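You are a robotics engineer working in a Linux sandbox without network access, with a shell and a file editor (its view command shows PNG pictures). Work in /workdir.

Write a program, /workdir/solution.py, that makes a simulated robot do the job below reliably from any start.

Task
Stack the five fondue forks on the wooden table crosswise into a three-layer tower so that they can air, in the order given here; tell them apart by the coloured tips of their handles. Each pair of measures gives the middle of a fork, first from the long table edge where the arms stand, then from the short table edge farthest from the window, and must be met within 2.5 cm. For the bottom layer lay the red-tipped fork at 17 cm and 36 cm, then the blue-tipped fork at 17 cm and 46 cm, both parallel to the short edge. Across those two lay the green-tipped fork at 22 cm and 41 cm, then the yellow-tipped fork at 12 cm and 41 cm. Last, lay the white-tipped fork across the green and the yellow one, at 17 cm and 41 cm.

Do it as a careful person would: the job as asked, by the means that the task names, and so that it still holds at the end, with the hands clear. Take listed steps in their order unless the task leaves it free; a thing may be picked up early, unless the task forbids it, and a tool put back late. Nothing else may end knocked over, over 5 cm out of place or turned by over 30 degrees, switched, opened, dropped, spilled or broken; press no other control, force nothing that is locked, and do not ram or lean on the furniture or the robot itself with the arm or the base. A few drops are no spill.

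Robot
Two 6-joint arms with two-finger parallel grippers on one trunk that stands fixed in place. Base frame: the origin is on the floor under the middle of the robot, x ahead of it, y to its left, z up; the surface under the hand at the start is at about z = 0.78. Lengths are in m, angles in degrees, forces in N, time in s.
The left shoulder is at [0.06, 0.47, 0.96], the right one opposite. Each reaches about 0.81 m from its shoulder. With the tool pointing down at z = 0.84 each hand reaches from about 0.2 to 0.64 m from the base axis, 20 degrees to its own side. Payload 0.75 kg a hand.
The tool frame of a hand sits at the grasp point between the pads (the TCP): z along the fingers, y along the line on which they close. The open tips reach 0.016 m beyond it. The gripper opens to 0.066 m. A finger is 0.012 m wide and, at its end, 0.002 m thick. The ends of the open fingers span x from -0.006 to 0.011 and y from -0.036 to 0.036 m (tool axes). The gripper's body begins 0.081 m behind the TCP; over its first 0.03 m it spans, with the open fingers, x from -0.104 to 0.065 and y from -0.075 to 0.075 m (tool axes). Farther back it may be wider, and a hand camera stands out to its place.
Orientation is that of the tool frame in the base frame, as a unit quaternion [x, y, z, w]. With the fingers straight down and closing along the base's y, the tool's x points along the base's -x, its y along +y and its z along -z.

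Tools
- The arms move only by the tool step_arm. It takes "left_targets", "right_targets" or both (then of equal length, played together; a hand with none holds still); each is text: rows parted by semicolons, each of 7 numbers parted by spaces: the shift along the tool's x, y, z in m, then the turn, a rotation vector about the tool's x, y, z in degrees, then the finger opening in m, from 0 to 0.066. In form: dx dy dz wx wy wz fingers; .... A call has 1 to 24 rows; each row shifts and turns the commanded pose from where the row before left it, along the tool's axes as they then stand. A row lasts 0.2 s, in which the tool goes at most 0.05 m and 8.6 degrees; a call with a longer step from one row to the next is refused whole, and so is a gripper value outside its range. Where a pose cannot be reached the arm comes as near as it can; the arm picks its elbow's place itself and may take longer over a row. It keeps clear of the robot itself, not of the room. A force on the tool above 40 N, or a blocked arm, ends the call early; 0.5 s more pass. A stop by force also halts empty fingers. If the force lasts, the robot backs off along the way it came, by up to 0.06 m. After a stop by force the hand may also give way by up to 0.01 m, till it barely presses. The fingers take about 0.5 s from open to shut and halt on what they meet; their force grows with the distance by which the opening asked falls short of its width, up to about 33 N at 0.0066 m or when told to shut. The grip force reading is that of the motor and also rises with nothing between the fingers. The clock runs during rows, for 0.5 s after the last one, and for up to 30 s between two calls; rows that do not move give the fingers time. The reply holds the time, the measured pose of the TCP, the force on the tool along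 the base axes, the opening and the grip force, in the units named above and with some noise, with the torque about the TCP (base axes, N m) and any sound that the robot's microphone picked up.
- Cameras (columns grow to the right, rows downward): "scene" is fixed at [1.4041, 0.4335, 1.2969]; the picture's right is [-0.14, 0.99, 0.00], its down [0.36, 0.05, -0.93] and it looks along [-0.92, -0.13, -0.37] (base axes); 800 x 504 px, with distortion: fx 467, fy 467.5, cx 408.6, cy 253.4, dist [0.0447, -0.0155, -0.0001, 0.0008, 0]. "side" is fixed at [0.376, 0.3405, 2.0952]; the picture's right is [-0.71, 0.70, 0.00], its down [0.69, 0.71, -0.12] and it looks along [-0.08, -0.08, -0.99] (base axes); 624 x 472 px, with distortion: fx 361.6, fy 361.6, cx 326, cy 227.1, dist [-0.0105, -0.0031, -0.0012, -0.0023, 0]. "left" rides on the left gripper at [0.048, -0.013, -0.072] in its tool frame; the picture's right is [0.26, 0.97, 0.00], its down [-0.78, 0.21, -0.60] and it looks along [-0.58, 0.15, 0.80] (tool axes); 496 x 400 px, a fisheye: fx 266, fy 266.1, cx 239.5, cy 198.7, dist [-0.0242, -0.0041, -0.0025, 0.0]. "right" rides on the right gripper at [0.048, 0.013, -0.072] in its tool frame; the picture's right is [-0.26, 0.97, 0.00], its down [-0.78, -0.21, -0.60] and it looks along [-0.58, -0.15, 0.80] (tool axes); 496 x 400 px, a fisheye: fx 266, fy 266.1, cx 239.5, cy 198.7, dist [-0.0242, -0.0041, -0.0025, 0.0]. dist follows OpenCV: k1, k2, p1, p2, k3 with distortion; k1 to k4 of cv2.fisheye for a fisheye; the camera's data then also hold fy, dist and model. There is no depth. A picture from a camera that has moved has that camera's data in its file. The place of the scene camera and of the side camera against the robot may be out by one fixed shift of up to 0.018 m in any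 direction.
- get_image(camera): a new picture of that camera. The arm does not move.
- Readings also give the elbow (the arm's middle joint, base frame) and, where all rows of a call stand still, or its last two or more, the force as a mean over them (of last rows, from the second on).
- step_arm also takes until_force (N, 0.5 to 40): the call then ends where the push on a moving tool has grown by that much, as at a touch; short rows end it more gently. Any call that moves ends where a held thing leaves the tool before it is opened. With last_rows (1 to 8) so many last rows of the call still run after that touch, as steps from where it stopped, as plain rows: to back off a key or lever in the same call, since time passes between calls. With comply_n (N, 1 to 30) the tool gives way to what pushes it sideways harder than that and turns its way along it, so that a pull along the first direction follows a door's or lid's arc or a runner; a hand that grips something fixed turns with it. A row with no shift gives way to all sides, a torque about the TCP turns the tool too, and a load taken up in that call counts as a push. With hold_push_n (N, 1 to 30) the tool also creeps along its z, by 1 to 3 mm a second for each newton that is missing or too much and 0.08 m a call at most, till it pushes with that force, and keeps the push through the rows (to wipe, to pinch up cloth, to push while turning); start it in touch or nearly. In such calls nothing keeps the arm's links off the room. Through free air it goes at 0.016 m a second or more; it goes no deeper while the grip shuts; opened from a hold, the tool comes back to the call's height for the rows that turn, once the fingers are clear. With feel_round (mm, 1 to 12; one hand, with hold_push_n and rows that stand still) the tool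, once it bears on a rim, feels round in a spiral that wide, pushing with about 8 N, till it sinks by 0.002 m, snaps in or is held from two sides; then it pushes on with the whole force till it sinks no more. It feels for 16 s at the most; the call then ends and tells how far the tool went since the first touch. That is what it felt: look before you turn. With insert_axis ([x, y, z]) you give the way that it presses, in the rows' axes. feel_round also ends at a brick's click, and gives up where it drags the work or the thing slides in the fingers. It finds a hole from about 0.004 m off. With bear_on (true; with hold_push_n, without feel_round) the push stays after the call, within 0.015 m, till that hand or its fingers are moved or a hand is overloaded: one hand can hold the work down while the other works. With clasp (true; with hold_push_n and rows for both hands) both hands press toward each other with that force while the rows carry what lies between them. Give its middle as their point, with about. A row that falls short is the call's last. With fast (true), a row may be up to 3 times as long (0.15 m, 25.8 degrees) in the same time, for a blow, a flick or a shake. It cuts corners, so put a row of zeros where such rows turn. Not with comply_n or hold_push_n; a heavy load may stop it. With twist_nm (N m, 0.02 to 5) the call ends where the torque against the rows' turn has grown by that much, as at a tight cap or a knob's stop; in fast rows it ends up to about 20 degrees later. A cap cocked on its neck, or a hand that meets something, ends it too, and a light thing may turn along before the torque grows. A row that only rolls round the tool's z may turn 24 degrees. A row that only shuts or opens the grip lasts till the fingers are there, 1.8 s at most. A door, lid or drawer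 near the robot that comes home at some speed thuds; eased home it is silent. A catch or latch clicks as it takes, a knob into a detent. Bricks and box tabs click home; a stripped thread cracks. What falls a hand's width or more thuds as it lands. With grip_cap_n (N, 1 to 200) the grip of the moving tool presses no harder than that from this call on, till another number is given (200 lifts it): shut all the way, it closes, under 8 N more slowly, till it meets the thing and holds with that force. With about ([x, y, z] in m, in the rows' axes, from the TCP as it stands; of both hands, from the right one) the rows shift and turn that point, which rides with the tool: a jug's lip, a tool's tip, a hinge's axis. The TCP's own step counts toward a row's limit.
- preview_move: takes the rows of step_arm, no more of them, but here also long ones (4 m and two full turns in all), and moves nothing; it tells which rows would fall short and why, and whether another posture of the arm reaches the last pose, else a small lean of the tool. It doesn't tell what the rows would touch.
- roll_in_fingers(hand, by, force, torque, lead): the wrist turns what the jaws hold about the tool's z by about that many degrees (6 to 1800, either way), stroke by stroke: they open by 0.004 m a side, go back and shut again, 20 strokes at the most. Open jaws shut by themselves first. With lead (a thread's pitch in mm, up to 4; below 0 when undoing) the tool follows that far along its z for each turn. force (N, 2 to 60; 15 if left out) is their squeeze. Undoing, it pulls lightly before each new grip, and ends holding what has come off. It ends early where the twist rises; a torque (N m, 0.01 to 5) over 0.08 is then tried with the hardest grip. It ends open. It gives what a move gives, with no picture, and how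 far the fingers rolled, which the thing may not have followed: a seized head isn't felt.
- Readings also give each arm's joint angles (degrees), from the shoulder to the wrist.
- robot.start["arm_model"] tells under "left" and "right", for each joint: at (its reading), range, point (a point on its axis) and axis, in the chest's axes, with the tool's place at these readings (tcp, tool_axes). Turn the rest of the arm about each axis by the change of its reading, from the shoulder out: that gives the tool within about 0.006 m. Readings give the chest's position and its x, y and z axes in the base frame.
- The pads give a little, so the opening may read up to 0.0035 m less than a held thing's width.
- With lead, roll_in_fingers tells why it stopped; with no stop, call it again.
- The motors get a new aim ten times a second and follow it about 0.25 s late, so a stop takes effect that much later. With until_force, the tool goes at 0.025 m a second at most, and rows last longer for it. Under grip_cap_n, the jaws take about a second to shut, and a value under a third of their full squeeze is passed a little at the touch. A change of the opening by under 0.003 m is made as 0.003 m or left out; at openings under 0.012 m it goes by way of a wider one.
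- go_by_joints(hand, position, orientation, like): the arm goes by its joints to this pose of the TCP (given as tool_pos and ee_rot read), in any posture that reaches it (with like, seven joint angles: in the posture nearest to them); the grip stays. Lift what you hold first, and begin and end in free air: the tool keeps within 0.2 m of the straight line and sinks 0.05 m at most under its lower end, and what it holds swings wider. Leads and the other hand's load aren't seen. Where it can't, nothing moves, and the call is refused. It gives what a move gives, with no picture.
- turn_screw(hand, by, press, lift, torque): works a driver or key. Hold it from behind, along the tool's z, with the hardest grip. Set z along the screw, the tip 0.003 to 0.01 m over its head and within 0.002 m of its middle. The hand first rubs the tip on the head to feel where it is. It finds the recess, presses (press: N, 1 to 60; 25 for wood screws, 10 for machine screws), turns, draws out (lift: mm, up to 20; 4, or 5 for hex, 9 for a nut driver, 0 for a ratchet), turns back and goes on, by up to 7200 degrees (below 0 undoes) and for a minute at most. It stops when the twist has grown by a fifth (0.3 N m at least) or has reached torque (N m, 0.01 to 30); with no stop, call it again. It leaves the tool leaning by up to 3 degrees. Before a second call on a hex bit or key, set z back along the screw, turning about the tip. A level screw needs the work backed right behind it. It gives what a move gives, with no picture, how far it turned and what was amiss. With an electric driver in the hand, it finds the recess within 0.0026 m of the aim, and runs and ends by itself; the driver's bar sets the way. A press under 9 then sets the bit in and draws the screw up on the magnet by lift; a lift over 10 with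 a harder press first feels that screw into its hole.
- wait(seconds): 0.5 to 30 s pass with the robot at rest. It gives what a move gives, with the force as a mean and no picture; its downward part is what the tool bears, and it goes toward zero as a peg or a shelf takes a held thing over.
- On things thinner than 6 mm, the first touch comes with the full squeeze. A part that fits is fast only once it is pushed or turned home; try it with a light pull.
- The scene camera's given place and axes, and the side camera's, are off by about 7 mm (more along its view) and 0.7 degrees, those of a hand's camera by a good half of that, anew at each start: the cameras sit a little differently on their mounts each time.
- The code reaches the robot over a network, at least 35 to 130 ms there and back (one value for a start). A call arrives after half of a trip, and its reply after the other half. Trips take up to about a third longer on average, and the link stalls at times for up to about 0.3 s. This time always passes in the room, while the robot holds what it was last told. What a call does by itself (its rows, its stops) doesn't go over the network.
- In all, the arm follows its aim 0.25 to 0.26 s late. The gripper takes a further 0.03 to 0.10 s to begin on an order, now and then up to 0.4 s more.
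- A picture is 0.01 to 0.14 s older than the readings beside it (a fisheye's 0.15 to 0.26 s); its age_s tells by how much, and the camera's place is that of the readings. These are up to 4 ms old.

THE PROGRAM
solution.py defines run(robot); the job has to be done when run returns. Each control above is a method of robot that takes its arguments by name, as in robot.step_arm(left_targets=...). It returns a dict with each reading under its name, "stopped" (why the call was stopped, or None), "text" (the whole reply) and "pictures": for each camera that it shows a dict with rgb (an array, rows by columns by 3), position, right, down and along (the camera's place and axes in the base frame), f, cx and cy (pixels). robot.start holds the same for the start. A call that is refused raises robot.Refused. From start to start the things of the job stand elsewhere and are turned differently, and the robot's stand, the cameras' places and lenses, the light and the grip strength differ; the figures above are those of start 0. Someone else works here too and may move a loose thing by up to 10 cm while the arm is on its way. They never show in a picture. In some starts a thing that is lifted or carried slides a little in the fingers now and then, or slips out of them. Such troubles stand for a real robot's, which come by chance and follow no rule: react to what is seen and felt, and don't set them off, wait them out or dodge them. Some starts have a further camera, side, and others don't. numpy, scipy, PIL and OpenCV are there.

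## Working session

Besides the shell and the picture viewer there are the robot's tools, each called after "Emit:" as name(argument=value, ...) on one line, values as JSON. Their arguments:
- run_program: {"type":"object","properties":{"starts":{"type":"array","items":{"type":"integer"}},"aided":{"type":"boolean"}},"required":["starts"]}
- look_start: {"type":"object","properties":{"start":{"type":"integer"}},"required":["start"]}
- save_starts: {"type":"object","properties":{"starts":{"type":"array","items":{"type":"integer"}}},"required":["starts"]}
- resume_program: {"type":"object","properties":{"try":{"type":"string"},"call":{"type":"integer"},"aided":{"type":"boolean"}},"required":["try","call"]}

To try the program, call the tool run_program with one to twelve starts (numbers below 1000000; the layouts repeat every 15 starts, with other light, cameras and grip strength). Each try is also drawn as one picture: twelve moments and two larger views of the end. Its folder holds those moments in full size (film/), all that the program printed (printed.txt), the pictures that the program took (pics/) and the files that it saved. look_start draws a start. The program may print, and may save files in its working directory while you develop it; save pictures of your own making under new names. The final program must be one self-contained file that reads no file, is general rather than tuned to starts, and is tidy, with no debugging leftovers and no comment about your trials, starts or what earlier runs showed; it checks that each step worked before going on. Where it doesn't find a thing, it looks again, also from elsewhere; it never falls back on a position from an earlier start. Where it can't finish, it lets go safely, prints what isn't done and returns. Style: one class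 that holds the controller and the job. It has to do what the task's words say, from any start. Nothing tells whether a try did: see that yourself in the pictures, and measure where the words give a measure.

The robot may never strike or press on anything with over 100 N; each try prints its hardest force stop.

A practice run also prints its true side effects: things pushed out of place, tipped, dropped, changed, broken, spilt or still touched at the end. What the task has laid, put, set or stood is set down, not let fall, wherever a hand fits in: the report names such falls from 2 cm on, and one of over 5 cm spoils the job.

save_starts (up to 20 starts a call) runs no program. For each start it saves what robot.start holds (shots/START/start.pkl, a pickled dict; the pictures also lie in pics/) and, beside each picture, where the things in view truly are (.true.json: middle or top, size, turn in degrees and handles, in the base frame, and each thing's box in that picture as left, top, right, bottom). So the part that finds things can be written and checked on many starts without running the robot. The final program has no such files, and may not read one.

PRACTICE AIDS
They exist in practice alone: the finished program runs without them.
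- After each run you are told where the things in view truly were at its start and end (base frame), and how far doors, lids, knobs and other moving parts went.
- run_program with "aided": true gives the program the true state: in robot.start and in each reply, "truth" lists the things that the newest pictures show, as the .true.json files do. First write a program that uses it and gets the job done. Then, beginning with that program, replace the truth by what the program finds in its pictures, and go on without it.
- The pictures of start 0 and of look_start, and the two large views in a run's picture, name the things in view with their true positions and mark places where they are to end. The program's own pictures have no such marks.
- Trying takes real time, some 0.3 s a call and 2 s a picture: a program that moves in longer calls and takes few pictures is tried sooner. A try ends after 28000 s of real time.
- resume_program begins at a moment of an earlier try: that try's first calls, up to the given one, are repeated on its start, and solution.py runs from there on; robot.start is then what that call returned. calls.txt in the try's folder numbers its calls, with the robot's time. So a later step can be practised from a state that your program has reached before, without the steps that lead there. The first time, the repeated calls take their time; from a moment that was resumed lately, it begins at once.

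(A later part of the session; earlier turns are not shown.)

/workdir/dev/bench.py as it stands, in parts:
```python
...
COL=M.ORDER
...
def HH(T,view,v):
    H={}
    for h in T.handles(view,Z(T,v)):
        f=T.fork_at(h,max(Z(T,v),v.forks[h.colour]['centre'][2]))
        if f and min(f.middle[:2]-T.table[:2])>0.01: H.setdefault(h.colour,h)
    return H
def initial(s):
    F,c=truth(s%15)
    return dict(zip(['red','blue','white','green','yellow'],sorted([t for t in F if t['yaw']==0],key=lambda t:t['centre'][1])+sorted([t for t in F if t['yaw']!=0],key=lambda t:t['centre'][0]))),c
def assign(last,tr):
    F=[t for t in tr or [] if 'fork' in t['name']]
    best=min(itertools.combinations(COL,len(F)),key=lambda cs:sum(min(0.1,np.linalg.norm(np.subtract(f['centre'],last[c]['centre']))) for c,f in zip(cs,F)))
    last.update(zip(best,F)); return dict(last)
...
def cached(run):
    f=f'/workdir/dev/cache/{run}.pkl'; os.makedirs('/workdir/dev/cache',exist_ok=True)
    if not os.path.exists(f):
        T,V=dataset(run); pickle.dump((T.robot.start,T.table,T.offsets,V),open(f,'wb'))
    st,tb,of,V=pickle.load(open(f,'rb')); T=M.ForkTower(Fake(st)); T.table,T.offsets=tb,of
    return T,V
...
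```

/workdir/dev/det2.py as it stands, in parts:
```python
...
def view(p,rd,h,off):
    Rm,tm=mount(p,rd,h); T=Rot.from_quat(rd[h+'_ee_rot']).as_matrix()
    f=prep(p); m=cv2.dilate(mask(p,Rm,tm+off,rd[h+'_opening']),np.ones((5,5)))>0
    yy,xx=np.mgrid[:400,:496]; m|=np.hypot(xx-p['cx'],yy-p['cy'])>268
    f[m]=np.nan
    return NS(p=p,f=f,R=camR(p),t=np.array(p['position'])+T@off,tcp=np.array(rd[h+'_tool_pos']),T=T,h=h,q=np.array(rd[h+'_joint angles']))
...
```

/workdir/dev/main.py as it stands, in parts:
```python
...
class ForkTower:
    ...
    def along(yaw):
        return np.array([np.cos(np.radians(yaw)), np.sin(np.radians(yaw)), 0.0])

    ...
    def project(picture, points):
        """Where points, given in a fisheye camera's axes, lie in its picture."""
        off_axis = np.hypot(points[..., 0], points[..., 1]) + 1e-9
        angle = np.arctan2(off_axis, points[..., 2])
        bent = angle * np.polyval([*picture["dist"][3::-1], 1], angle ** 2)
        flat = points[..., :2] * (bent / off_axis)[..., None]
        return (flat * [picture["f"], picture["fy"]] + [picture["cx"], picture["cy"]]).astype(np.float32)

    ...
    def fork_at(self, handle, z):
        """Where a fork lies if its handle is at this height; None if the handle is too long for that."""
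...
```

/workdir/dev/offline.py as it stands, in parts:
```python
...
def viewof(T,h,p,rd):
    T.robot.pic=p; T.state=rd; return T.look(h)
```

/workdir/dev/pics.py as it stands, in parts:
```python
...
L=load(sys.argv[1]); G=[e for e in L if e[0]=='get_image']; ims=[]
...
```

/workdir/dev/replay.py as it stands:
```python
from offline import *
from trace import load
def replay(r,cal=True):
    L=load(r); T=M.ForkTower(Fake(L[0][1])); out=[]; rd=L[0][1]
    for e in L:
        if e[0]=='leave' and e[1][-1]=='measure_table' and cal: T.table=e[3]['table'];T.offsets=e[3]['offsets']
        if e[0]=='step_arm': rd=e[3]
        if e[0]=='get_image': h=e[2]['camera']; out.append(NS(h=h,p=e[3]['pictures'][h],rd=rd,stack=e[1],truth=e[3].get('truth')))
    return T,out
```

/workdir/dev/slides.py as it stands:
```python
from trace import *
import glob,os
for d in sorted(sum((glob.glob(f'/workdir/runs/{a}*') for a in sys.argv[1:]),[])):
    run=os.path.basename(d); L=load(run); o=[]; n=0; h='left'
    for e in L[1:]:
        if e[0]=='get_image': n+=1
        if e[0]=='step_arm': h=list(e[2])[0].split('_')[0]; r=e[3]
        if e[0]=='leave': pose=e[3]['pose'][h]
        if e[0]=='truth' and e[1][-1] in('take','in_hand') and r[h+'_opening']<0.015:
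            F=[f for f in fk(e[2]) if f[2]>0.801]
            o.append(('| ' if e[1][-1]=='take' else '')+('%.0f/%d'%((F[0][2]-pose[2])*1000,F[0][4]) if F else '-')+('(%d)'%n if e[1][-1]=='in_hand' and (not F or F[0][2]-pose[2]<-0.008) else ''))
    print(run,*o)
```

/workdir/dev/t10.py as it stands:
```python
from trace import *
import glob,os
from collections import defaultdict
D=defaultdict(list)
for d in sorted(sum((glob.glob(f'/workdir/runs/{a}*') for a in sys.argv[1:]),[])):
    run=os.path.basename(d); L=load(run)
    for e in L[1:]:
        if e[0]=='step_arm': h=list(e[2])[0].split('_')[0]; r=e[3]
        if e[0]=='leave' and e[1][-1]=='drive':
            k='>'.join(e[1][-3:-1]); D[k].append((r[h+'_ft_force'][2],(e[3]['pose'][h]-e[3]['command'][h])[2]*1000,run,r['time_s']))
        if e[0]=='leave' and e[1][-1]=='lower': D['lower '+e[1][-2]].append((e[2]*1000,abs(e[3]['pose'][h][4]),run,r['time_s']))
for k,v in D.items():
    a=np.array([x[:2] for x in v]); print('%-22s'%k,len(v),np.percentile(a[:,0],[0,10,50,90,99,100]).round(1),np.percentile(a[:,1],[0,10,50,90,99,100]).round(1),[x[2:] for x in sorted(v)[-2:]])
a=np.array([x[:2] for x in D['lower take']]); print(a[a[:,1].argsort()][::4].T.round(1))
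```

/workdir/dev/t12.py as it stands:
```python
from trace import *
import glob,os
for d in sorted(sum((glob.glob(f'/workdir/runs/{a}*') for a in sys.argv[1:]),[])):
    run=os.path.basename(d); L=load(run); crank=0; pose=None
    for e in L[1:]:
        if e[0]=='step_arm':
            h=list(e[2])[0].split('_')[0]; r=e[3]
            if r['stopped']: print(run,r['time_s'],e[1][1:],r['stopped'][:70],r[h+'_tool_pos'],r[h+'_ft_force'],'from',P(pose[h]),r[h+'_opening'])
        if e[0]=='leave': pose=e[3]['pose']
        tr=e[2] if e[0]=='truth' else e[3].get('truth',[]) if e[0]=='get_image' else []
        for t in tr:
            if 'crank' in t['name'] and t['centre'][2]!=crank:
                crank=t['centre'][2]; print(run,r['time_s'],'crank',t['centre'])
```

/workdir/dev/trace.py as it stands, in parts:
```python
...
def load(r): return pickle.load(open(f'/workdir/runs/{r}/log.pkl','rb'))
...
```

Emit:
run_program(starts=[7,13,30,31,32,33,34,35,36,38,39,41], aided=true)

```text
start 7: the program ran to its end; ended at 311 s after 239 calls; force stops 0; side effects: none; picture: runs/009_start7/film.png
truly, at the start (base frame, m): fondue fork middle [0.364, 0.176, 0.785], turned 0.0 degrees; table edge top [0.39, 0.4, 0.78], turned 0.0 degrees; fondue fork middle [0.386, 0.268, 0.785], turned 0.0 degrees; fondue fork middle [0.411, -0.361, 0.785], turned 90.0 degrees; fondue fork middle [0.469, -0.349, 0.785], turned 90.0 degrees; fondue fork middle [0.345, 0.318, 0.785], turned 0.0 degrees; kitchen scale tare button middle [0.574, 0.045, 0.799], slid to -0.0 (shut 0.0, open 0.002); chicory leaf middle [0.546, 0.316, 0.785], turned -89.0 degrees; kitchen scale middle [0.66, 0.1, 0.789], turned -90.0 degrees; chicory leaf middle [0.6, 0.318, 0.785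], turned -91.0 degrees; flake roller crank middle [0.684, -0.39, 0.882], turned to -0.0 degrees (shut 0.0, open 360.0); apple ring middle [0.672, 0.276, 0.784], turned -97.0 degrees; chicory leaf middle [0.541, 0.443, 0.785], turned -90.0 degrees
truly, at the end (base frame, m): fondue fork middle [0.423, -0.095, 0.785], turned 0.0 degrees; table edge top [0.39, 0.4, 0.78], turned 0.0 degrees; fondue fork middle [0.423, 0.009, 0.785], turned 0.0 degrees; fondue fork middle [0.47, -0.037, 0.786], turned 90.0 degrees; fondue fork middle [0.37, -0.036, 0.795], turned 91.0 degrees; fondue fork middle [0.422, -0.043, 0.798], turned 0.0 degrees; chicory leaf middle [0.546, 0.316, 0.785], turned -89.0 degrees; chicory leaf middle [0.541, 0.443, 0.785], turned -90.0 degrees; chicory leaf middle [0.6, 0.318, 0.785], turned -91.0 degrees; chicory leaf middle [0.602, 0.442, 0.785], turned -91.0 degrees; flake roller crank middle [0.684, -0.39, 0.882], turned to -0.0 degrees (shut 0.0, open 360.0); apple ring middle [0.672, 0.365, 0.784], turned -96.0 degrees; apple ring middle [0.672, 0.276, 0.784], turned -97.0 degrees; apple ring middle [0.673, 0.454, 0.784], turned -114.0 degrees
truly, parts that move: kitchen scale tare button slides from 0 (shut) to 2 (open) mm: -0 at the start, -0 to -0 on the way, -0 at the end; flake roller crank turns from 0 (shut) to 360 (open) degrees: -0 at the start, -0 to -0 on the way, -0 at the end
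Stopped with the green-tipped fork: stopped in row 8 (right hand): the held thing left the tool; the commanded pose is now the measured one
The tower stands.

start 13: the program ran to its end; ended at 359 s after 267 calls; force stops 0; side effects: none; picture: runs/009_start13/film.png
truly, at the start (base frame, m): fondue fork middle [0.351, 0.153, 0.785], turned 0.0 degrees; table edge top [0.39, 0.45, 0.78], turned 0.0 degrees; fondue fork middle [0.413, 0.181, 0.785], turned 0.0 degrees; fondue fork middle [0.394, -0.193, 0.785], turned 90.0 degrees; fondue fork middle [0.585, -0.25, 0.785], turned 90.0 degrees; fondue fork middle [0.346, 0.318, 0.785], turned 0.0 degrees; kitchen scale tare button middle [0.574, 0.095, 0.799], slid to -0.0 (shut 0.0, open 0.002); chicory leaf middle [0.546, 0.366, 0.785], turned -89.0 degrees; kitchen scale middle [0.66, 0.15, 0.789], turned -90.0 degrees; chicory leaf middle [0.6, 0.368, 0.785], turned -91.0 degrees; apple ring middle [0.672, 0.326, 0.784], turned -97.0 degrees; chicory leaf middle [0.541, 0.493, 0.785], turned -90.0 degrees; apple ring middle [0.672, 0.415, 0.784], turned -96.0 degrees; chicory leaf middle [0.602, 0.492, 0.785], turned -91.0 degrees
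truly, at the end (base frame, m): fondue fork middle [0.42, -0.043, 0.785], turned -2.0 degrees; table edge top [0.39, 0.45, 0.78], turned 0.0 degrees; fondue fork middle [0.421, 0.058, 0.785], turned -3.0 degrees; fondue fork middle [0.467, 0.01, 0.789], turned 90.0 degrees; fondue fork middle [0.365, 0.01, 0.795], turned 90.0 degrees; fondue fork middle [0.42, 0.011, 0.796], turned -2.0 degrees; chicory leaf middle [0.546, 0.366, 0.785], turned -89.0 degrees; chicory leaf middle [0.541, 0.493, 0.785], turned -90.0 degrees; chicory leaf middle [0.6, 0.368, 0.785], turned -91.0 degrees; chicory leaf middle [0.602, 0.492, 0.785], turned -91.0 degrees; flake roller crank middle [0.684, -0.34, 0.882], turned to -0.0 degrees (shut 0.0, open 360.0); apple ring middle [0.672, 0.326, 0.784], turned -97.0 degrees; apple ring middle [0.672, 0.415, 0.784], turned -96.0 degrees; kitchen scale tare button middle [0.574, 0.095, 0.799], slid to -0.0 (shut 0.0, open 0.002); apple ring middle [0.673, 0.504, 0.784], turned -114.0 degrees
truly, parts that move: kitchen scale tare button slides from 0 (shut) to 2 (open) mm: -0 at the start, -0 to -0 on the way, -0 at the end; flake roller crank turns from 0 (shut) to 360 (open) degrees: -0 at the start, -0 to -0 on the way, -0 at the end
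The tower stands.

start 30: the program ran to its end; ended at 305 s after 233 calls; force stops 0; side effects: none; picture: runs/009_start30/film.png
truly, at the start (base frame, m): fondue fork middle [0.386, 0.159, 0.785], turned 0.0 degrees; table edge top [0.39, 0.4, 0.78], turned 0.0 degrees; fondue fork middle [0.352, 0.209, 0.785], turned 0.0 degrees; fondue fork middle [0.435, -0.252, 0.785], turned 90.0 degrees; fondue fork middle [0.553, -0.308, 0.785], turned 90.0 degrees; fondue fork middle [0.363, 0.373, 0.785], turned 0.0 degrees; chicory leaf middle [0.546, 0.316, 0.785], turned -89.0 degrees; kitchen scale tare button middle [0.574, 0.045, 0.799], slid to -0.0 (shut 0.0, open 0.002); chicory leaf middle [0.6, 0.318, 0.785], turned -91.0 degrees; kitchen scale middle [0.66, 0.1, 0.789], turned -90.0 degrees; chicory leaf middle [0.541, 0.443, 0.785], turned -90.0 degrees; apple ring middle [0.672, 0.276, 0.784], turned -97.0 degrees; chicory leaf middle [0.602, 0.442, 0.785], turned -91.0 degrees; apple ring middle [0.672, 0.365, 0.784], turned -96.0 degrees; apple ring middle [0.673, 0.454, 0.784], turned -114.0 degrees
truly, at the end (base frame, m): fondue fork middle [0.423, -0.097, 0.785], turned 0.0 degrees; table edge top [0.39, 0.4, 0.78], turned 0.0 degrees; fondue fork middle [0.419, 0.006, 0.785], turned 0.0 degrees; fondue fork middle [0.475, -0.035, 0.789], turned 90.0 degrees; fondue fork middle [0.37, -0.041, 0.795], turned 90.0 degrees; fondue fork middle [0.42, -0.045, 0.796], turned 1.0 degrees; chicory leaf middle [0.546, 0.316, 0.785], turned -89.0 degrees; chicory leaf middle [0.541, 0.443, 0.785], turned -90.0 degrees; chicory leaf middle [0.6, 0.318, 0.785], turned -91.0 degrees; chicory leaf middle [0.602, 0.442, 0.785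], turned -91.0 degrees; flake roller crank middle [0.684, -0.39, 0.882], turned to -0.0 degrees (shut 0.0, open 360.0); apple ring middle [0.672, 0.365, 0.784], turned -96.0 degrees; apple ring middle [0.672, 0.276, 0.784], turned -97.0 degrees; apple ring middle [0.673, 0.454, 0.784], turned -114.0 degrees
truly, parts that move: kitchen scale tare button slides from 0 (shut) to 2 (open) mm: -0 at the start, -0 to -0 on the way, -0 at the end; flake roller crank turns from 0 (shut) to 360 (open) degrees: -0 at the start, -0 to -0 on the way, -0 at the end
The tower stands.

start 31: the program ran to its end; ended at 298 s after 218 calls; force stops 0; side effects: none; picture: runs/009_start31/film.png
truly, at the start (base frame, m): fondue fork middle [0.376, 0.069, 0.785], turned 0.0 degrees; table edge top [0.39, 0.35, 0.78], turned 0.0 degrees; fondue fork middle [0.359, 0.166, 0.785], turned 0.0 degrees; fondue fork middle [0.432, -0.391, 0.785], turned 90.0 degrees; fondue fork middle [0.558, -0.352, 0.785], turned 90.0 degrees; fondue fork middle [0.391, 0.217, 0.785], turned 0.0 degrees; flake roller crank middle [0.684, -0.44, 0.882], turned to -0.0 degrees (shut 0.0, open 360.0); kitchen scale tare button middle [0.574, -0.005, 0.799], slid to -0.0 (shut 0.0, open 0.002); chicory leaf middle [0.546, 0.266, 0.785], turned -89.0 degrees; kitchen scale middle [0.66, 0.05, 0.789], turned -90.0 degrees; muesli bowl middle [0.78, -0.388, 0.808], turned 180.0 degrees; chicory leaf middle [0.6, 0.268, 0.785], turned -91.0 degrees; apple ring middle [0.672, 0.226, 0.784], turned -97.0 degrees; chicory leaf middle [0.541, 0.393, 0.785], turned -90.0 degrees
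truly, at the end (base frame, m): fondue fork middle [0.426, -0.142, 0.785], turned 0.0 degrees; table edge top [0.39, 0.35, 0.78], turned 0.0 degrees; fondue fork middle [0.421, -0.046, 0.785], turned 0.0 degrees; fondue fork middle [0.471, -0.092, 0.789], turned 90.0 degrees; fondue fork middle [0.372, -0.091, 0.795], turned 90.0 degrees; fondue fork middle [0.42, -0.096, 0.796], turned 0.0 degrees; chicory leaf middle [0.541, 0.393, 0.785], turned -90.0 degrees; chicory leaf middle [0.546, 0.266, 0.785], turned -89.0 degrees; chicory leaf middle [0.602, 0.392, 0.785], turned -91.0 degrees; chicory leaf middle [0.6, 0.268, 0.785], turned -91.0 degrees; flake roller crank middle [0.684, -0.44, 0.882], turned to -0.0 degrees (shut 0.0, open 360.0); apple ring middle [0.673, 0.404, 0.784], turned -114.0 degrees; apple ring middle [0.672, 0.315, 0.784], turned -96.0 degrees; apple ring middle [0.672, 0.226, 0.784], turned -97.0 degrees; small baking sheet middle [0.64, 0.58, 0.789], turned 90.0 degrees
truly, parts that move: flake roller crank turns from 0 (shut) to 360 (open) degrees: -0 at the start, -0 to -0 on the way, -0 at the end; kitchen scale tare button slides from 0 (shut) to 2 (open) mm: -0 at the start, -0 to -0 on the way, -0 at the end
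The tower stands.

start 32: the program ran to its end; ended at 281 s after 219 calls; force stops 0; side effects: none; picture: runs/009_start32/film.png
truly, at the start (base frame, m): fondue fork middle [0.349, 0.18, 0.785], turned 0.0 degrees; table edge top [0.39, 0.4, 0.78], turned 0.0 degrees; fondue fork middle [0.409, 0.211, 0.785], turned 0.0 degrees; fondue fork middle [0.434, -0.346, 0.785], turned 90.0 degrees; fondue fork middle [0.514, -0.356, 0.785], turned 90.0 degrees; fondue fork middle [0.387, 0.321, 0.785], turned 0.0 degrees; kitchen scale tare button middle [0.574, 0.045, 0.799], slid to -0.0 (shut 0.0, open 0.002); chicory leaf middle [0.546, 0.316, 0.785], turned -89.0 degrees; kitchen scale middle [0.66, 0.1, 0.789], turned -90.0 degrees; chicory leaf middle [0.6, 0.318, 0.785], turned -91.0 degrees; apple ring middle [0.672, 0.276, 0.784], turned -97.0 degrees; chicory leaf middle [0.541, 0.443, 0.785], turned -90.0 degrees
truly, at the end (base frame, m): fondue fork middle [0.422, -0.093, 0.785], turned -1.0 degrees; table edge top [0.39, 0.4, 0.78], turned 0.0 degrees; fondue fork middle [0.421, 0.01, 0.785], turned 0.0 degrees; fondue fork middle [0.468, -0.036, 0.789], turned 90.0 degrees; fondue fork middle [0.367, -0.039, 0.795], turned 90.0 degrees; fondue fork middle [0.422, -0.041, 0.796], turned 0.0 degrees; chicory leaf middle [0.546, 0.316, 0.785], turned -89.0 degrees; chicory leaf middle [0.541, 0.443, 0.785], turned -90.0 degrees; chicory leaf middle [0.6, 0.318, 0.785], turned -91.0 degrees; chicory leaf middle [0.602, 0.442, 0.785], turned -91.0 degrees; flake roller crank middle [0.684, -0.39, 0.882], turned to -0.0 degrees (shut 0.0, open 360.0); apple ring middle [0.672, 0.365, 0.784], turned -96.0 degrees; apple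 ring middle [0.672, 0.276, 0.784], turned -97.0 degrees; apple ring middle [0.673, 0.454, 0.784], turned -114.0 degrees
truly, parts that move: kitchen scale tare button slides from 0 (shut) to 2 (open) mm: -0 at the start, -0 to -0 on the way, -0 at the end; flake roller crank turns from 0 (shut) to 360 (open) degrees: -0 at the start, -0 to -0 on the way, -0 at the end
The tower stands.

start 33: the program ran to its end; ended at 356 s after 281 calls; force stops 0; side effects: none; picture: runs/009_start33/film.png
truly, at the start (base frame, m): fondue fork middle [0.381, 0.12, 0.785], turned 0.0 degrees; table edge top [0.39, 0.35, 0.78], turned 0.0 degrees; fondue fork middle [0.389, 0.207, 0.785], turned 0.0 degrees; fondue fork middle [0.475, -0.334, 0.785], turned 90.0 degrees; fondue fork middle [0.531, -0.353, 0.785], turned 90.0 degrees; fondue fork middle [0.354, 0.257, 0.785], turned 0.0 degrees; kitchen scale tare button middle [0.574, -0.005, 0.799], slid to -0.0 (shut 0.0, open 0.002); flake roller crank middle [0.684, -0.44, 0.882], turned to -0.0 degrees (shut 0.0, open 360.0); chicory leaf middle [0.546, 0.266, 0.785], turned -89.0 degrees; kitchen scale middle [0.66, 0.05, 0.789], turned -90.0 degrees; chicory leaf middle [0.6, 0.268, 0.785], turned -91.0 degrees; apple ring middle [0.672, 0.226, 0.784], turned -97.0 degrees; chicory leaf middle [0.541, 0.393, 0.785], turned -90.0 degrees; muesli bowl middle [0.78, -0.388, 0.808], turned 180.0 degrees
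truly, at the end (base frame, m): fondue fork middle [0.42, -0.149, 0.785], turned -1.0 degrees; table edge top [0.39, 0.35, 0.78], turned 0.0 degrees; fondue fork middle [0.422, -0.043, 0.785], turned 0.0 degrees; fondue fork middle [0.471, -0.087, 0.789], turned 89.0 degrees; fondue fork middle [0.369, -0.091, 0.795], turned 89.0 degrees; fondue fork middle [0.422, -0.095, 0.796], turned 0.0 degrees; chicory leaf middle [0.541, 0.393, 0.785], turned -90.0 degrees; chicory leaf middle [0.546, 0.266, 0.785], turned -89.0 degrees; chicory leaf middle [0.602, 0.392, 0.785], turned -91.0 degrees; chicory leaf middle [0.6, 0.268, 0.785], turned -91.0 degrees; flake roller crank middle [0.684, -0.44, 0.882], turned to -0.0 degrees (shut 0.0, open 360.0); apple ring middle [0.672, 0.315, 0.784], turned -96.0 degrees; apple ring middle [0.673, 0.404, 0.784], turned -114.0 degrees; apple ring middle [0.672, 0.226, 0.784], turned -97.0 degrees; small baking sheet middle [0.64, 0.58, 0.789], turned 90.0 degrees
truly, parts that move: kitchen scale tare button slides from 0 (shut) to 2 (open) mm: -0 at the start, -0 to -0 on the way, -0 at the end; flake roller crank turns from 0 (shut) to 360 (open) degrees: -0 at the start, -0 to -0 on the way, -0 at the end
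Stopped with the white-tipped fork: stopped in row 8 (left hand): the held thing left the tool; the commanded pose is now the measured one
The tower stands.

start 34: the program ran to its end; ended at 329 s after 258 calls; force stops 0; side effects: none; picture: runs/009_start34/film.png
truly, at the start (base frame, m): fondue fork middle [0.345, 0.095, 0.785], turned 0.0 degrees; table edge top [0.39, 0.4, 0.78], turned 0.0 degrees; fondue fork middle [0.352, 0.224, 0.785], turned 0.0 degrees; fondue fork middle [0.378, -0.261, 0.785], turned 90.0 degrees; fondue fork middle [0.457, -0.288, 0.785], turned 90.0 degrees; fondue fork middle [0.378, 0.261, 0.785], turned 0.0 degrees; kitchen scale tare button middle [0.574, 0.045, 0.799], slid to -0.0 (shut 0.0, open 0.002); chicory leaf middle [0.546, 0.316, 0.785], turned -89.0 degrees; chicory leaf middle [0.6, 0.318, 0.785], turned -91.0 degrees; kitchen scale middle [0.66, 0.1, 0.789], turned -90.0 degrees; chicory leaf middle [0.541, 0.443, 0.785], turned -90.0 degrees; apple ring middle [0.672, 0.276, 0.784], turned -97.0 degrees
truly, at the end (base frame, m): fondue fork middle [0.425, -0.097, 0.785], turned 0.0 degrees; table edge top [0.39, 0.4, 0.78], turned 0.0 degrees; fondue fork middle [0.423, 0.01, 0.785], turned 1.0 degrees; fondue fork middle [0.47, -0.041, 0.789], turned 90.0 degrees; fondue fork middle [0.371, -0.044, 0.795], turned 89.0 degrees; fondue fork middle [0.424, -0.041, 0.796], turned 1.0 degrees; chicory leaf middle [0.546, 0.316, 0.785], turned -89.0 degrees; chicory leaf middle [0.541, 0.443, 0.785], turned -90.0 degrees; chicory leaf middle [0.6, 0.318, 0.785], turned -91.0 degrees; chicory leaf middle [0.602, 0.442, 0.785], turned -91.0 degrees; flake roller crank middle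 [0.684, -0.39, 0.882], turned to -0.0 degrees (shut 0.0, open 360.0); apple ring middle [0.672, 0.365, 0.784], turned -96.0 degrees; apple ring middle [0.672, 0.276, 0.784], turned -97.0 degrees; apple ring middle [0.673, 0.454, 0.784], turned -114.0 degrees
truly, parts that move: kitchen scale tare button slides from 0 (shut) to 2 (open) mm: -0 at the start, -0 to -0 on the way, -0 at the end; flake roller crank turns from 0 (shut) to 360 (open) degrees: -0 at the start, -0 to -0 on the way, -0 at the end
The tower stands.

start 35: the program ran to its end; ended at 313 s after 238 calls; force stops 0; side effects: none; picture: runs/009_start35/film.png
truly, at the start (base frame, m): fondue fork middle [0.354, 0.26, 0.785], turned 0.0 degrees; table edge top [0.39, 0.45, 0.78], turned 0.0 degrees; fondue fork middle [0.359, 0.297, 0.785], turned 0.0 degrees; fondue fork middle [0.376, -0.314, 0.785], turned 90.0 degrees; fondue fork middle [0.422, -0.279, 0.785], turned 90.0 degrees; fondue fork middle [0.387, 0.434, 0.785], turned 0.0 degrees; kitchen scale tare button middle [0.574, 0.095, 0.799], slid to -0.0 (shut 0.0, open 0.002); chicory leaf middle [0.546, 0.366, 0.785], turned -89.0 degrees; kitchen scale middle [0.66, 0.15, 0.789], turned -90.0 degrees; flake roller crank middle [0.684, -0.34, 0.882], turned to -0.0 degrees (shut 0.0, open 360.0); chicory leaf middle [0.6, 0.368, 0.785], turned -91.0 degrees
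truly, at the end (base frame, m): fondue fork middle [0.421, -0.041, 0.785], turned 0.0 degrees; table edge top [0.39, 0.45, 0.78], turned 0.0 degrees; fondue fork middle [0.419, 0.058, 0.785], turned 0.0 degrees; fondue fork middle [0.468, 0.012, 0.789], turned 90.0 degrees; fondue fork middle [0.367, 0.014, 0.795], turned 90.0 degrees; fondue fork middle [0.421, 0.007, 0.796], turned 0.0 degrees; chicory leaf middle [0.546, 0.366, 0.785], turned -89.0 degrees; chicory leaf middle [0.541, 0.493, 0.785], turned -90.0 degrees; chicory leaf middle [0.6, 0.368, 0.785], turned -91.0 degrees; chicory leaf middle [0.602, 0.492, 0.785], turned -91.0 degrees; flake roller crank middle [0.684, -0.34, 0.882], turned to -0.0 degrees (shut 0.0, open 360.0); apple ring middle [0.672, 0.326, 0.784], turned -97.0 degrees; apple ring middle [0.672, 0.415, 0.784], turned -96.0 degrees; kitchen scale tare button middle [0.574, 0.095, 0.799], slid to -0.0 (shut 0.0, open 0.002); apple ring middle [0.673, 0.504, 0.784], turned -114.0 degrees
truly, parts that move: kitchen scale tare button slides from 0 (shut) to 2 (open) mm: -0 at the start, -0 to -0 on the way, -0 at the end; flake roller crank turns from 0 (shut) to 360 (open) degrees: -0 at the start, -0 to -0 on the way, -0 at the end
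Stopped with the yellow-tipped fork: stopped in row 7 (right hand): the held thing left the tool; the commanded pose is now the measured one
The tower stands.

start 36: the program ran to its end; ended at 302 s after 219 calls; force stops 0; side effects: none; picture: runs/009_start36/film.png
truly, at the start (base frame, m): fondue fork middle [0.339, 0.194, 0.785], turned 0.0 degrees; table edge top [0.34, 0.4, 0.78], turned 0.0 degrees; fondue fork middle [0.326, 0.221, 0.785], turned 0.0 degrees; fondue fork middle [0.373, -0.263, 0.785], turned 90.0 degrees; fondue fork middle [0.498, -0.267, 0.785], turned 90.0 degrees; fondue fork middle [0.315, 0.36, 0.785], turned 0.0 degrees; kitchen scale tare button middle [0.524, 0.045, 0.799], slid to -0.0 (shut 0.0, open 0.002); chicory leaf middle [0.496, 0.316, 0.785], turned -89.0 degrees; chicory leaf middle [0.55, 0.318, 0.785], turned -91.0 degrees; kitchen scale middle [0.61, 0.1, 0.789], turned -90.0 degrees; apple ring middle [0.622, 0.276, 0.784], turned -97.0 degrees; chicory leaf middle [0.491, 0.443, 0.785], turned -90.0 degrees; apple ring middle [0.622, 0.365, 0.784], turned -96.0 degrees; chicory leaf middle [0.552, 0.442, 0.785], turned -91.0 degrees; apple ring middle [0.623, 0.454, 0.784], turned -114.0 degrees
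truly, at the end (base frame, m): fondue fork middle [0.371, -0.092, 0.785], turned 1.0 degrees; table edge top [0.34, 0.4, 0.78], turned 0.0 degrees; fondue fork middle [0.372, 0.011, 0.785], turned 0.0 degrees; fondue fork middle [0.418, -0.04, 0.789], turned 91.0 degrees; fondue fork middle [0.318, -0.04, 0.795], turned 90.0 degrees; fondue fork middle [0.372, -0.042, 0.796], turned 0.0 degrees; chicory leaf middle [0.496, 0.316, 0.785], turned -89.0 degrees; chicory leaf middle [0.491, 0.443, 0.785], turned -90.0 degrees; chicory leaf middle [0.55, 0.318, 0.785], turned -91.0 degrees; chicory leaf middle [0.552, 0.442, 0.785], turned -91.0 degrees; flake roller crank middle [0.634, -0.39, 0.882], turned to -0.0 degrees (shut 0.0, open 360.0); apple ring middle [0.622, 0.365, 0.784], turned -96.0 degrees; apple ring middle [0.622, 0.276, 0.784], turned -97.0 degrees; apple ring middle [0.623, 0.454, 0.784], turned -114.0 degrees; kitchen scale tare button middle [0.524, 0.045, 0.799], slid to -0.0 (shut 0.0, open 0.002); small baking sheet middle [0.59, 0.63, 0.789], turned 90.0 degrees
truly, parts that move: kitchen scale tare button slides from 0 (shut) to 2 (open) mm: -0 at the start, -0 to -0 on the way, -0 at the end; flake roller crank turns from 0 (shut) to 360 (open) degrees: -0 at the start, -0 to -0 on the way, -0 at the end
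The tower stands.

start 38: the program ran to its end; ended at 275 s after 214 calls; force stops 0; side effects: none; picture: runs/009_start38/film.png
truly, at the start (base frame, m): fondue fork middle [0.334, 0.108, 0.785], turned 0.0 degrees; table edge top [0.39, 0.4, 0.78], turned 0.0 degrees; fondue fork middle [0.351, 0.223, 0.785], turned 0.0 degrees; fondue fork middle [0.536, -0.317, 0.785], turned 90.0 degrees; fondue fork middle [0.562, -0.35, 0.785], turned 90.0 degrees; fondue fork middle [0.339, 0.311, 0.785], turned 0.0 degrees; kitchen scale tare button middle [0.574, 0.045, 0.799], slid to -0.0 (shut 0.0, open 0.002); flake roller crank middle [0.684, -0.39, 0.882], turned to -0.0 degrees (shut 0.0, open 360.0); kitchen scale middle [0.66, 0.1, 0.789], turned -90.0 degrees; chicory leaf middle [0.546, 0.316, 0.785], turned -89.0 degrees
truly, at the end (base frame, m): fondue fork middle [0.419, -0.097, 0.785], turned -1.0 degrees; table edge top [0.39, 0.4, 0.78], turned 0.0 degrees; fondue fork middle [0.421, 0.007, 0.785], turned -1.0 degrees; fondue fork middle [0.469, -0.04, 0.789], turned 89.0 degrees; fondue fork middle [0.368, -0.04, 0.795], turned 90.0 degrees; fondue fork middle [0.419, -0.044, 0.796], turned -1.0 degrees; chicory leaf middle [0.546, 0.316, 0.785], turned -89.0 degrees; chicory leaf middle [0.541, 0.443, 0.785], turned -90.0 degrees; chicory leaf middle [0.6, 0.318, 0.785], turned -91.0 degrees; chicory leaf middle [0.602, 0.442, 0.785], turned -91.0 degrees; flake roller crank middle [0.684, -0.39, 0.882], turned to -0.0 degrees (shut 0.0, open 360.0); apple ring middle [0.672, 0.365, 0.784], turned -96.0 degrees; apple ring middle [0.672, 0.276, 0.784], turned -97.0 degrees; apple ring middle [0.673, 0.454, 0.784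], turned -114.0 degrees
truly, parts that move: kitchen scale tare button slides from 0 (shut) to 2 (open) mm: -0 at the start, -0 to -0 on the way, -0 at the end; flake roller crank turns from 0 (shut) to 360 (open) degrees: -0 at the start, -0 to -0 on the way, -0 at the end
The tower stands.

start 39: the program ran to its end; ended at 306 s after 235 calls; force stops 0; side effects: none; picture: runs/009_start39/film.png
truly, at the start (base frame, m): fondue fork middle [0.405, 0.191, 0.785], turned 0.0 degrees; table edge top [0.44, 0.45, 0.78], turned 0.0 degrees; fondue fork middle [0.433, 0.262, 0.785], turned 0.0 degrees; fondue fork middle [0.495, -0.27, 0.785], turned 90.0 degrees; fondue fork middle [0.55, -0.216, 0.785], turned 90.0 degrees; fondue fork middle [0.438, 0.308, 0.785], turned 0.0 degrees; kitchen scale tare button middle [0.624, 0.095, 0.799], slid to -0.0 (shut 0.0, open 0.002); chicory leaf middle [0.596, 0.366, 0.785], turned -89.0 degrees; chicory leaf middle [0.65, 0.368, 0.785], turned -91.0 degrees; kitchen scale middle [0.71, 0.15, 0.789], turned -90.0 degrees; chicory leaf middle [0.591, 0.493, 0.785], turned -90.0 degrees; apple ring middle [0.722, 0.326, 0.784], turned -97.0 degrees; chicory leaf middle [0.652, 0.492, 0.785], turned -91.0 degrees
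truly, at the end (base frame, m): fondue fork middle [0.476, -0.043, 0.785], turned -1.0 degrees; table edge top [0.44, 0.45, 0.78], turned 0.0 degrees; fondue fork middle [0.476, 0.059, 0.785], turned -1.0 degrees; fondue fork middle [0.522, 0.011, 0.789], turned 89.0 degrees; fondue fork middle [0.419, 0.012, 0.795], turned 90.0 degrees; fondue fork middle [0.474, 0.006, 0.796], turned -2.0 degrees; chicory leaf middle [0.596, 0.366, 0.785], turned -89.0 degrees; chicory leaf middle [0.591, 0.493, 0.785], turned -90.0 degrees; chicory leaf middle [0.65, 0.368, 0.785], turned -91.0 degrees; chicory leaf middle [0.652, 0.492, 0.785], turned -91.0 degrees; flake roller crank middle [0.734, -0.34, 0.882], turned to -0.0 degrees (shut 0.0, open 360.0)
truly, parts that move: kitchen scale tare button slides from 0 (shut) to 2 (open) mm: -0 at the start, -0 to -0 on the way, -0 at the end; flake roller crank turns from 0 (shut) to 360 (open) degrees: -0 at the start, -0 to -0 on the way, -0 at the end
The tower stands.

start 41: the program ran to its end; ended at 306 s after 228 calls; force stops 0; side effects: none; picture: runs/009_start41/film.png
truly, at the start (base frame, m): fondue fork middle [0.387, 0.12, 0.785], turned 0.0 degrees; table edge top [0.44, 0.4, 0.78], turned 0.0 degrees; fondue fork middle [0.437, 0.253, 0.785], turned 0.0 degrees; fondue fork middle [0.471, -0.311, 0.785], turned 90.0 degrees; fondue fork middle [0.623, -0.264, 0.785], turned 90.0 degrees; fondue fork middle [0.411, 0.318, 0.785], turned 0.0 degrees; chicory leaf middle [0.596, 0.316, 0.785], turned -89.0 degrees; kitchen scale tare button middle [0.624, 0.045, 0.799], slid to -0.0 (shut 0.0, open 0.002); chicory leaf middle [0.65, 0.318, 0.785], turned -91.0 degrees; kitchen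 scale middle [0.71, 0.1, 0.789], turned -90.0 degrees; chicory leaf middle [0.591, 0.443, 0.785], turned -90.0 degrees; apple ring middle [0.722, 0.276, 0.784], turned -97.0 degrees; chicory leaf middle [0.652, 0.442, 0.785], turned -91.0 degrees; apple ring middle [0.722, 0.365, 0.784], turned -96.0 degrees
truly, at the end (base frame, m): fondue fork middle [0.479, -0.09, 0.785], turned 1.0 degrees; table edge top [0.44, 0.4, 0.78], turned 0.0 degrees; fondue fork middle [0.478, 0.013, 0.785], turned 1.0 degrees; fondue fork middle [0.52, -0.041, 0.789], turned 90.0 degrees; fondue fork middle [0.419, -0.038, 0.795], turned 90.0 degrees; fondue fork middle [0.479, -0.037, 0.796], turned 1.0 degrees; chicory leaf middle [0.596, 0.316, 0.785], turned -89.0 degrees; chicory leaf middle [0.591, 0.443, 0.785], turned -90.0 degrees; chicory leaf middle [0.65, 0.318, 0.785], turned -91.0 degrees; chicory leaf middle [0.652, 0.442, 0.785], turned -91.0 degrees; flake roller crank middle [0.734, -0.39, 0.882], turned to -0.0 degrees (shut 0.0, open 360.0)
truly, parts that move: kitchen scale tare button slides from 0 (shut) to 2 (open) mm: -0 at the start, -0 to -0 on the way, -0 at the end; flake roller crank turns from 0 (shut) to 360 (open) degrees: -0 at the start, -0 to -0 on the way, -0 at the end
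The tower stands.
```

```bash
cd /workdir/dev; export OMP_NUM_THREADS=1; python score.py 009 | cut -c1-200; python t12.py 009 | grep -v crank | cut -c1-230; python t10.py 009 | grep -i "lower\|settle" | cut -c1-160; python slides.py 009
```

```text
009_start13 table [-0.  1.] -0.2 Fz 20.7 err [ 0 -3] [ 1 -2] [-3  0] [-5  0] [0 1]
     T -70 L1 | T -70 L2 | sear:g miss@154 T -69 L3 | free:y T -68 L3 | T -69 L4 | T -67 L5 |
009_start30 table [-2. -4.] 0.1 Fz 20.1 err [ 3 -7] [-1 -4] [5 5] [ 0 -1] [ 0 -5]
     miss@45 T -68 L1 | T -69 L2 | T -70 L3 | T -70 L4 | T -69 L5 |
009_start31 table [-3. -2.] -0.2 Fz 17.3 err [ 6 -2] [ 1 -6] [ 1 -2] [ 2 -1] [ 0 -6]
     T -69 L1 | T -70 L2 | T -70 L3 | T -69 L4 | T -71 L5 |
009_start32 table [-2. -2.] 0.1 Fz 18.2 err [ 2 -3] [1 0] [-2  4] [-3  1] [ 2 -1]
     T -69 L1 | T -67 L2 | T -69 L3 | T -68 L4 | T -68 L5 |
009_start33 table [ 3. -3.] 0.2 Fz 21.5 err [ 0 -9] [ 2 -3] [1 3] [-1 -1] [ 2 -5]
     free:r T -71 L0 | T -69 L1 | T -69 L2 | T -69 L3 | T -70 L4 | STOP@299 L4 | T -69 L5 |
009_start34 table [ 1. -1.] 0.0 Fz 16.7 err [ 5 -7] [3 0] [ 0 -1] [ 1 -4] [ 4 -1]
     T -68 L1 | T -70 L2 | free:y T -71 L2 | T -72 L3 | T -70 L4 | T -71 L5 |
009_start35 table [ 1. -2.] 0.2 Fz 16.5 err [ 1 -1] [-1 -2] [-2  2] [-3  4] [ 1 -3]
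     T -68 L1 | T -67 L2 | T -69 L3 | STOP@204 L3 | T -69 L4 | T -69 L5 |
009_start36 table [-2. -2.] -0.2 Fz 20.4 err [ 1 -2] [2 1] [-2  0] [-2  0] [ 2 -2]
     T -69 L1 | T -71 L2 | T -69 L3 | T -69 L4 | T -71 L5 |
009_start38 table [-1. -1.] 0.1 Fz 22.3 err [-1 -7] [ 1 -3] [-1  0] [-2  0] [-1 -4]
     T -68 L1 | T -69 L2 | T -69 L3 | T -69 L4 | T -70 L5 |
009_start39 table [-3. -1.] -0.2 Fz 17.4 err [ 6 -3] [ 6 -1] [2 1] [-1  2] [ 4 -4]
     sear:y T -68 L1 | T -68 L2 | T -69 L3 | T -70 L4 | T -71 L5 |
009_start41 table [ 1. -1.] -0.1 Fz 18.2 err [9 0] [8 3] [ 0 -1] [-1  2] [9 3]
     T -70 L1 | T -69 L2 | T -71 L3 | T -68 L4 | T -70 L5 |
009_start7 table [ 1. -2.] 0.2 Fz 20.2 err [ 3 -5] [ 3 -1] [0 3] [0 4] [ 2 -3]
     T -70 L1 | T -70 L2 | STOP@161 L2 | T -69 L3 | T -70 L4 | T -69 L5 |
009_start33 299.1 ['take', 'rise', 'drive'] stopped in row 8 (left hand): the held thing left the tool; the comman [0.2756, 0.2662, 0.8871] [-2.5, 2.1, -0.3] from [0.281 0.259 0.7852 0 0.3 -3.5] 0.0
009_start35 204.0 ['take', 'rise', 'drive'] stopped in row 7 (right hand): the held thing left the tool; the comma [0.4149, -0.354, 0.8724] [-1.0, -1.3, -0.4] from [0.424 -0.353 0.7859 89 0.2 -0.0] 0.0
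009_start7 160.7 ['take', 'rise', 'drive'] stopped in row 8 (right hand): the held thing left the tool; the comma [0.4063, -0.4342, 0.8866] [5.6, 1.2, 1.3] from [0.413 -0.435 0.7862 90 0.5 -0.0] 0.0
take>settle            297 [-1.   3.8  5.9  7.2  8.   8.6] [-4.1  2.4  5.6  8.1  9.2 10.2] [('009_start13', 314.6), ('009_start30', 257.5)]
take>lower             361 [-7.8 -0.2  5.7 13.9 20.3 22.3] [-9.2  0.3  5.1  8.7 12.1 15.1] [('009_start33', 322.7), ('009_start38', 243.3)]
lower take             68 [-2.2 -0.9  0.5  2.7  6.   7.4] [ 0.   0.1  0.2  5.9 12.3 12.5] [('009_start13', 231.9), ('009_start13', 221.3)]
put>settle             72 [0.3 2.4 4.5 5.6 6.7 6.9] [-5.7  1.9  6.5  9.4 10.9 11.1] [('009_start33', 113.1), ('009_start34', 170.2)]
put>lower              317 [-0.6  2.3  5.4  9.3 14.2 19.5] [-7.3  1.9  6.7 10.8 13.8 16.2] [('009_start33', 266.8), ('009_start33', 118.2)]
lower put              63 [-2.9 -2.2  0.9  4.2  6.1  7.6] [ 0.   0.1  2.2 16.  22.4 22.5] [('009_start34', 76.7), ('009_start33', 119.5)]
009_start13 | -2/3 -2/8 | -3/3 -0/2 | -1/1 -1/8 | -3/10 -1/1 | -2/2 -2/2 | -1/3 -0/2
009_start30 | -2/11 -4/2 | -1/1 0/3 | 0/3 2/3 | 1/4 1/1 | -0/1 -1/10
009_start31 | -0/12 -2/1 | -1/2 -1/10 | 0/2 2/1 | 1/2 0/1 | -1/1 -2/21
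009_start32 | -1/2 1/19 | -1/2 1/2 | -0/3 1/2 | -0/3 0/1 | -1/1 2/10
009_start33 | 0/2 3/3 | -17/6 -15/5(15) | -0/1 2/10 | -1/2 -1/1 | -2/3 -3/2 | -0/2 1/20
009_start34 | -8/10 -8/3(12) | -0/1 3/3 | -12/5 -11/4(20) | -4/4 -2/2 | -0/3 0/3 | -1/1 3/11
009_start35 | -1/1 -1/11 | -1/1 -1/1 | -2/2 -9/9(20) | -5/5 -5/2 | -0/1 -3/3
009_start36 | 1/2 3/16 | -1/2 -10/7(16) | -1/1 -5/3 | 0/2 -0/0 | -2/1 0/11
009_start38 | -2/2 -6/21 | -2/2 0/2 | -1/3 -1/0 | -3/2 -4/3 | -2/2 -4/11
009_start39 | -1/2 1/15 | -1/2 1/1 | -1/2 -2/16 | -2/3 1/1 | -7/5 -1/7
009_start41 | -0/1 4/23 | -1/2 2/8 | -0/2 0/9 | -1/9 -0/1 | -2/2 3/15
009_start7 | -3/3 1/19 | -3/2 2/2 | -1/178 -2/177 | -5/4 -8/4 | -3/2 -2/9
```

View /workdir/runs/009_start7/film.png

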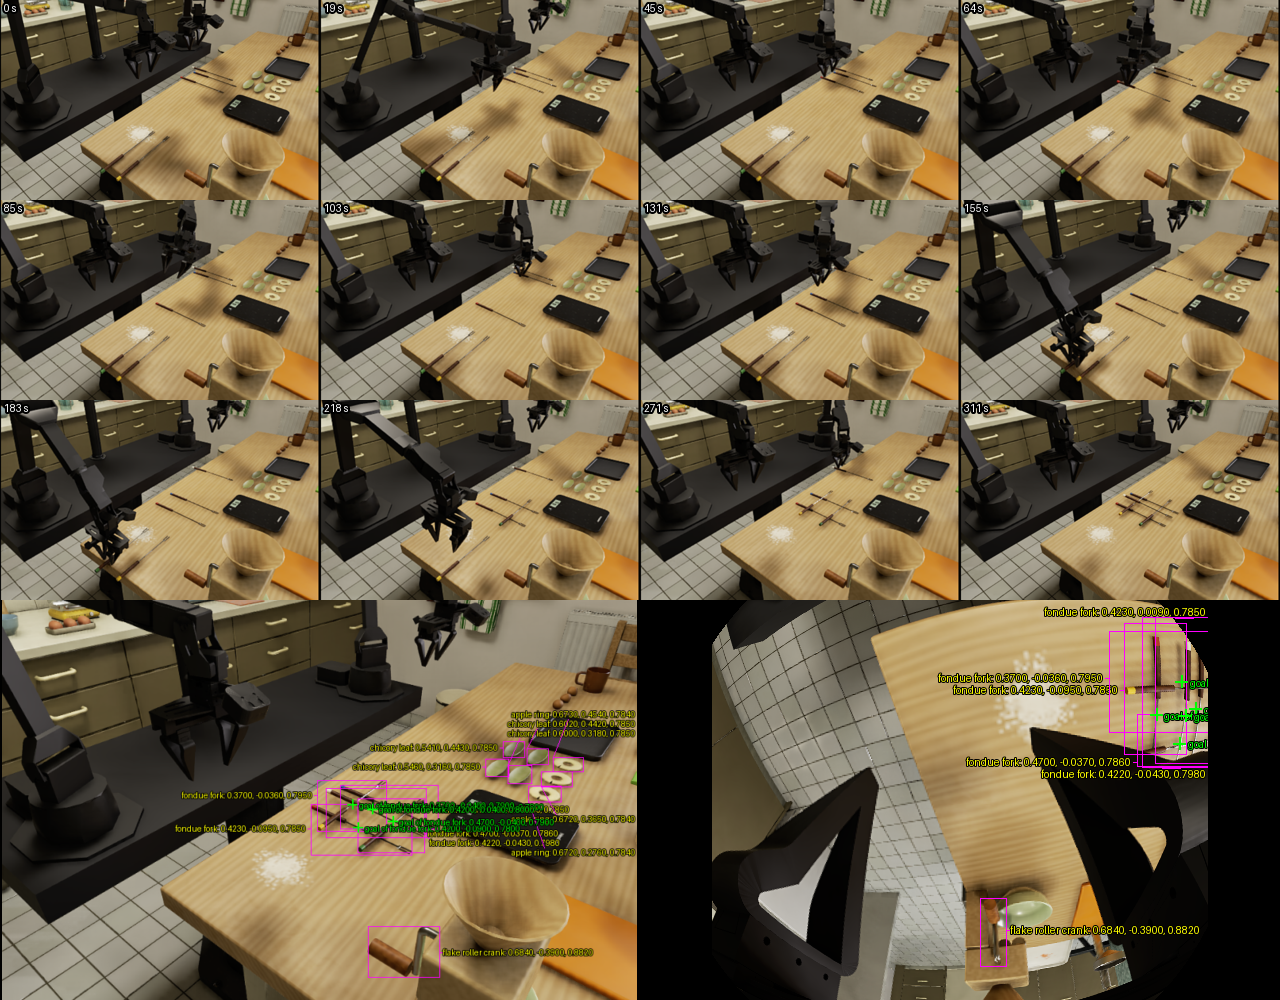

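```bash
cd /workdir/dev; export OMP_NUM_THREADS=1; cat > t13.py <<'E'
from bench import *
import glob
for d in sorted(sum((glob.glob(f'/workdir/runs/{a}*') for a in sys.argv[1:]),[])):
    run=os.path.basename(d); L=load(run); last,c=initial(int(run.split('start')[1]))
    for e in L[1:]:
        if e[0]=='truth': assign(last,e[2])
        if e[0]=='get_image': assign(last,e[3].get('truth'))
    print(run,[(last[k]['centre'][2],last[k]['tilt']) for k in COL])
print(last['red'])
E
python t13.py 008 009_start7 009_start33 009_start35 009_start36; python trace.py 009_start7 140 215 0 | grep pic | cut -c1-120; cat pics.py
```

```text
008_start18 [(0.785, 0), (0.784, 178), (0.791, 2), (0.795, 90), (0.798, 4)]
008_start21 [(0.785, 0), (0.785, 0), (0.789, 0), (0.795, 0), (0.796, 3)]
008_start22 [(0.785, 0), (0.785, 0), (0.789, 0), (0.795, 0), (0.796, 3)]
008_start26 [(0.785, 0), (0.785, 90), (0.791, 90), (0.795, 90), (0.801, 2)]
009_start33 [(0.785, 0), (0.785, 0), (0.789, 0), (0.795, 0), (0.796, 3)]
009_start35 [(0.785, 0), (0.785, 0), (0.789, 0), (0.795, 0), (0.796, 3)]
009_start36 [(0.785, 0), (0.785, 0), (0.789, 0), (0.795, 0), (0.796, 3)]
009_start7 [(0.785, 0), (0.785, 0), (0.786, 177), (0.795, 0), (0.798, 1)]
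{'name': 'fondue fork', 'centre': [0.423, -0.095, 0.785], 'size': [0.24, 0.011, 0.01], 'yaw': 0.0, 'tilt': 0, 'foot_top_z': [0.78, 0.79]}
    pic 18 r [0.409 -0.433 0.8873 90 0.7 -0.1] {'green': '0.415 -0.363 90', 'yellow': '0.474 -0.350 90'}
    pic 19 r [0.415 -0.437 0.8195 90 0.2 -0.1] {'green': '0.415 -0.364 90', 'yellow': '0.471 -0.352 91'}
    pic 20 r [0.330 -0.112 0.9176 90 8.9 -0.7] {'red': '0.421 -0.096 0', 'blue': '0.421 0.009 0'}
    pic 21 r [0.408 -0.440 0.8807 90 1.4 1.7] {'green': '0.395 -0.371 92', 'yellow': '0.472 -0.350 91'}
    pic 22 r [0.398 -0.446 0.8203 92 0.1 -0.3] {'green': '0.395 -0.371 92', 'yellow': '0.470 -0.352 92'}
    pic 24 r [0.333 -0.115 0.9030 90 10.0 1.3] {'green': '0.471 -0.040 93', 'red': '0.422 -0.097 0', 'blue': '0.421 0.00
from trace import *
import cv2
L=load(sys.argv[1]); G=[e for e in L if e[0]=='get_image']; ims=[]
for k in map(int,sys.argv[2:]):
    im=list(G[k-1][3]['pictures'].values())[0]['rgb'].copy(); cv2.putText(im,str(k),(5,20),0,0.7,(255,255,0),2); ims.append(im)
while len(ims)%3 and len(ims)>3: ims.append(ims[0]*0)
cv2.imwrite('/workdir/v/o.png',np.vstack([np.hstack(ims[i:i+3]) for i in range(0,len(ims),3)])[...,::-1])
```

```bash
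cd /workdir/dev; export OMP_NUM_THREADS=1; cat > t14.py <<'E'
from bench import *
out=[]
for a in sys.argv[1:]:
    run,k,c=a.split(':'); run=run[:3]+'_start'+run[3:]; T,V=cached(run); v=V[int(k)-1]; view=viewof(T,v.h,v.p,v.rd)
    c=[x for x in COL if x[0]==c][0]; H=HH(T,view,v); t=v.forks[c]
    f=T.fork_at(H[c],t['centre'][2]) if c in H else NS(middle=np.array(t['centre']),yaw=t['yaw'])
    al,sd=T.along(f.yaw),T.along(f.yaw+90)
    g=f.middle+np.arange(-0.125,0.13,0.0002)[None,:,None]*al+np.arange(0.012,-0.0121,0.0002*-1)[:,None,None]*sd
    im=cv2.remap(v.p['rgb'],T.project(v.p,(g-view.eye)@view.axes),None,cv2.INTER_CUBIC); im[60,::8]=(0,255,255)
    e=view.eye-f.middle
    cv2.putText(im,'%s tilt %d side %.3f up %.3f'%(a,t['tilt'],e@sd,e[2]),(5,14),0,0.5,(0,0,255),1); out.append(im)
cv2.imwrite('/workdir/v/o.png',np.vstack(out)[...,::-1])
E
python t14.py 0097:18:g 0097:21:g 0097:19:g 0097:22:g 0097:25:y 00818:57:b 00818:58:b 00818:60:b 00818:61:b
```

```text
(no output)
```

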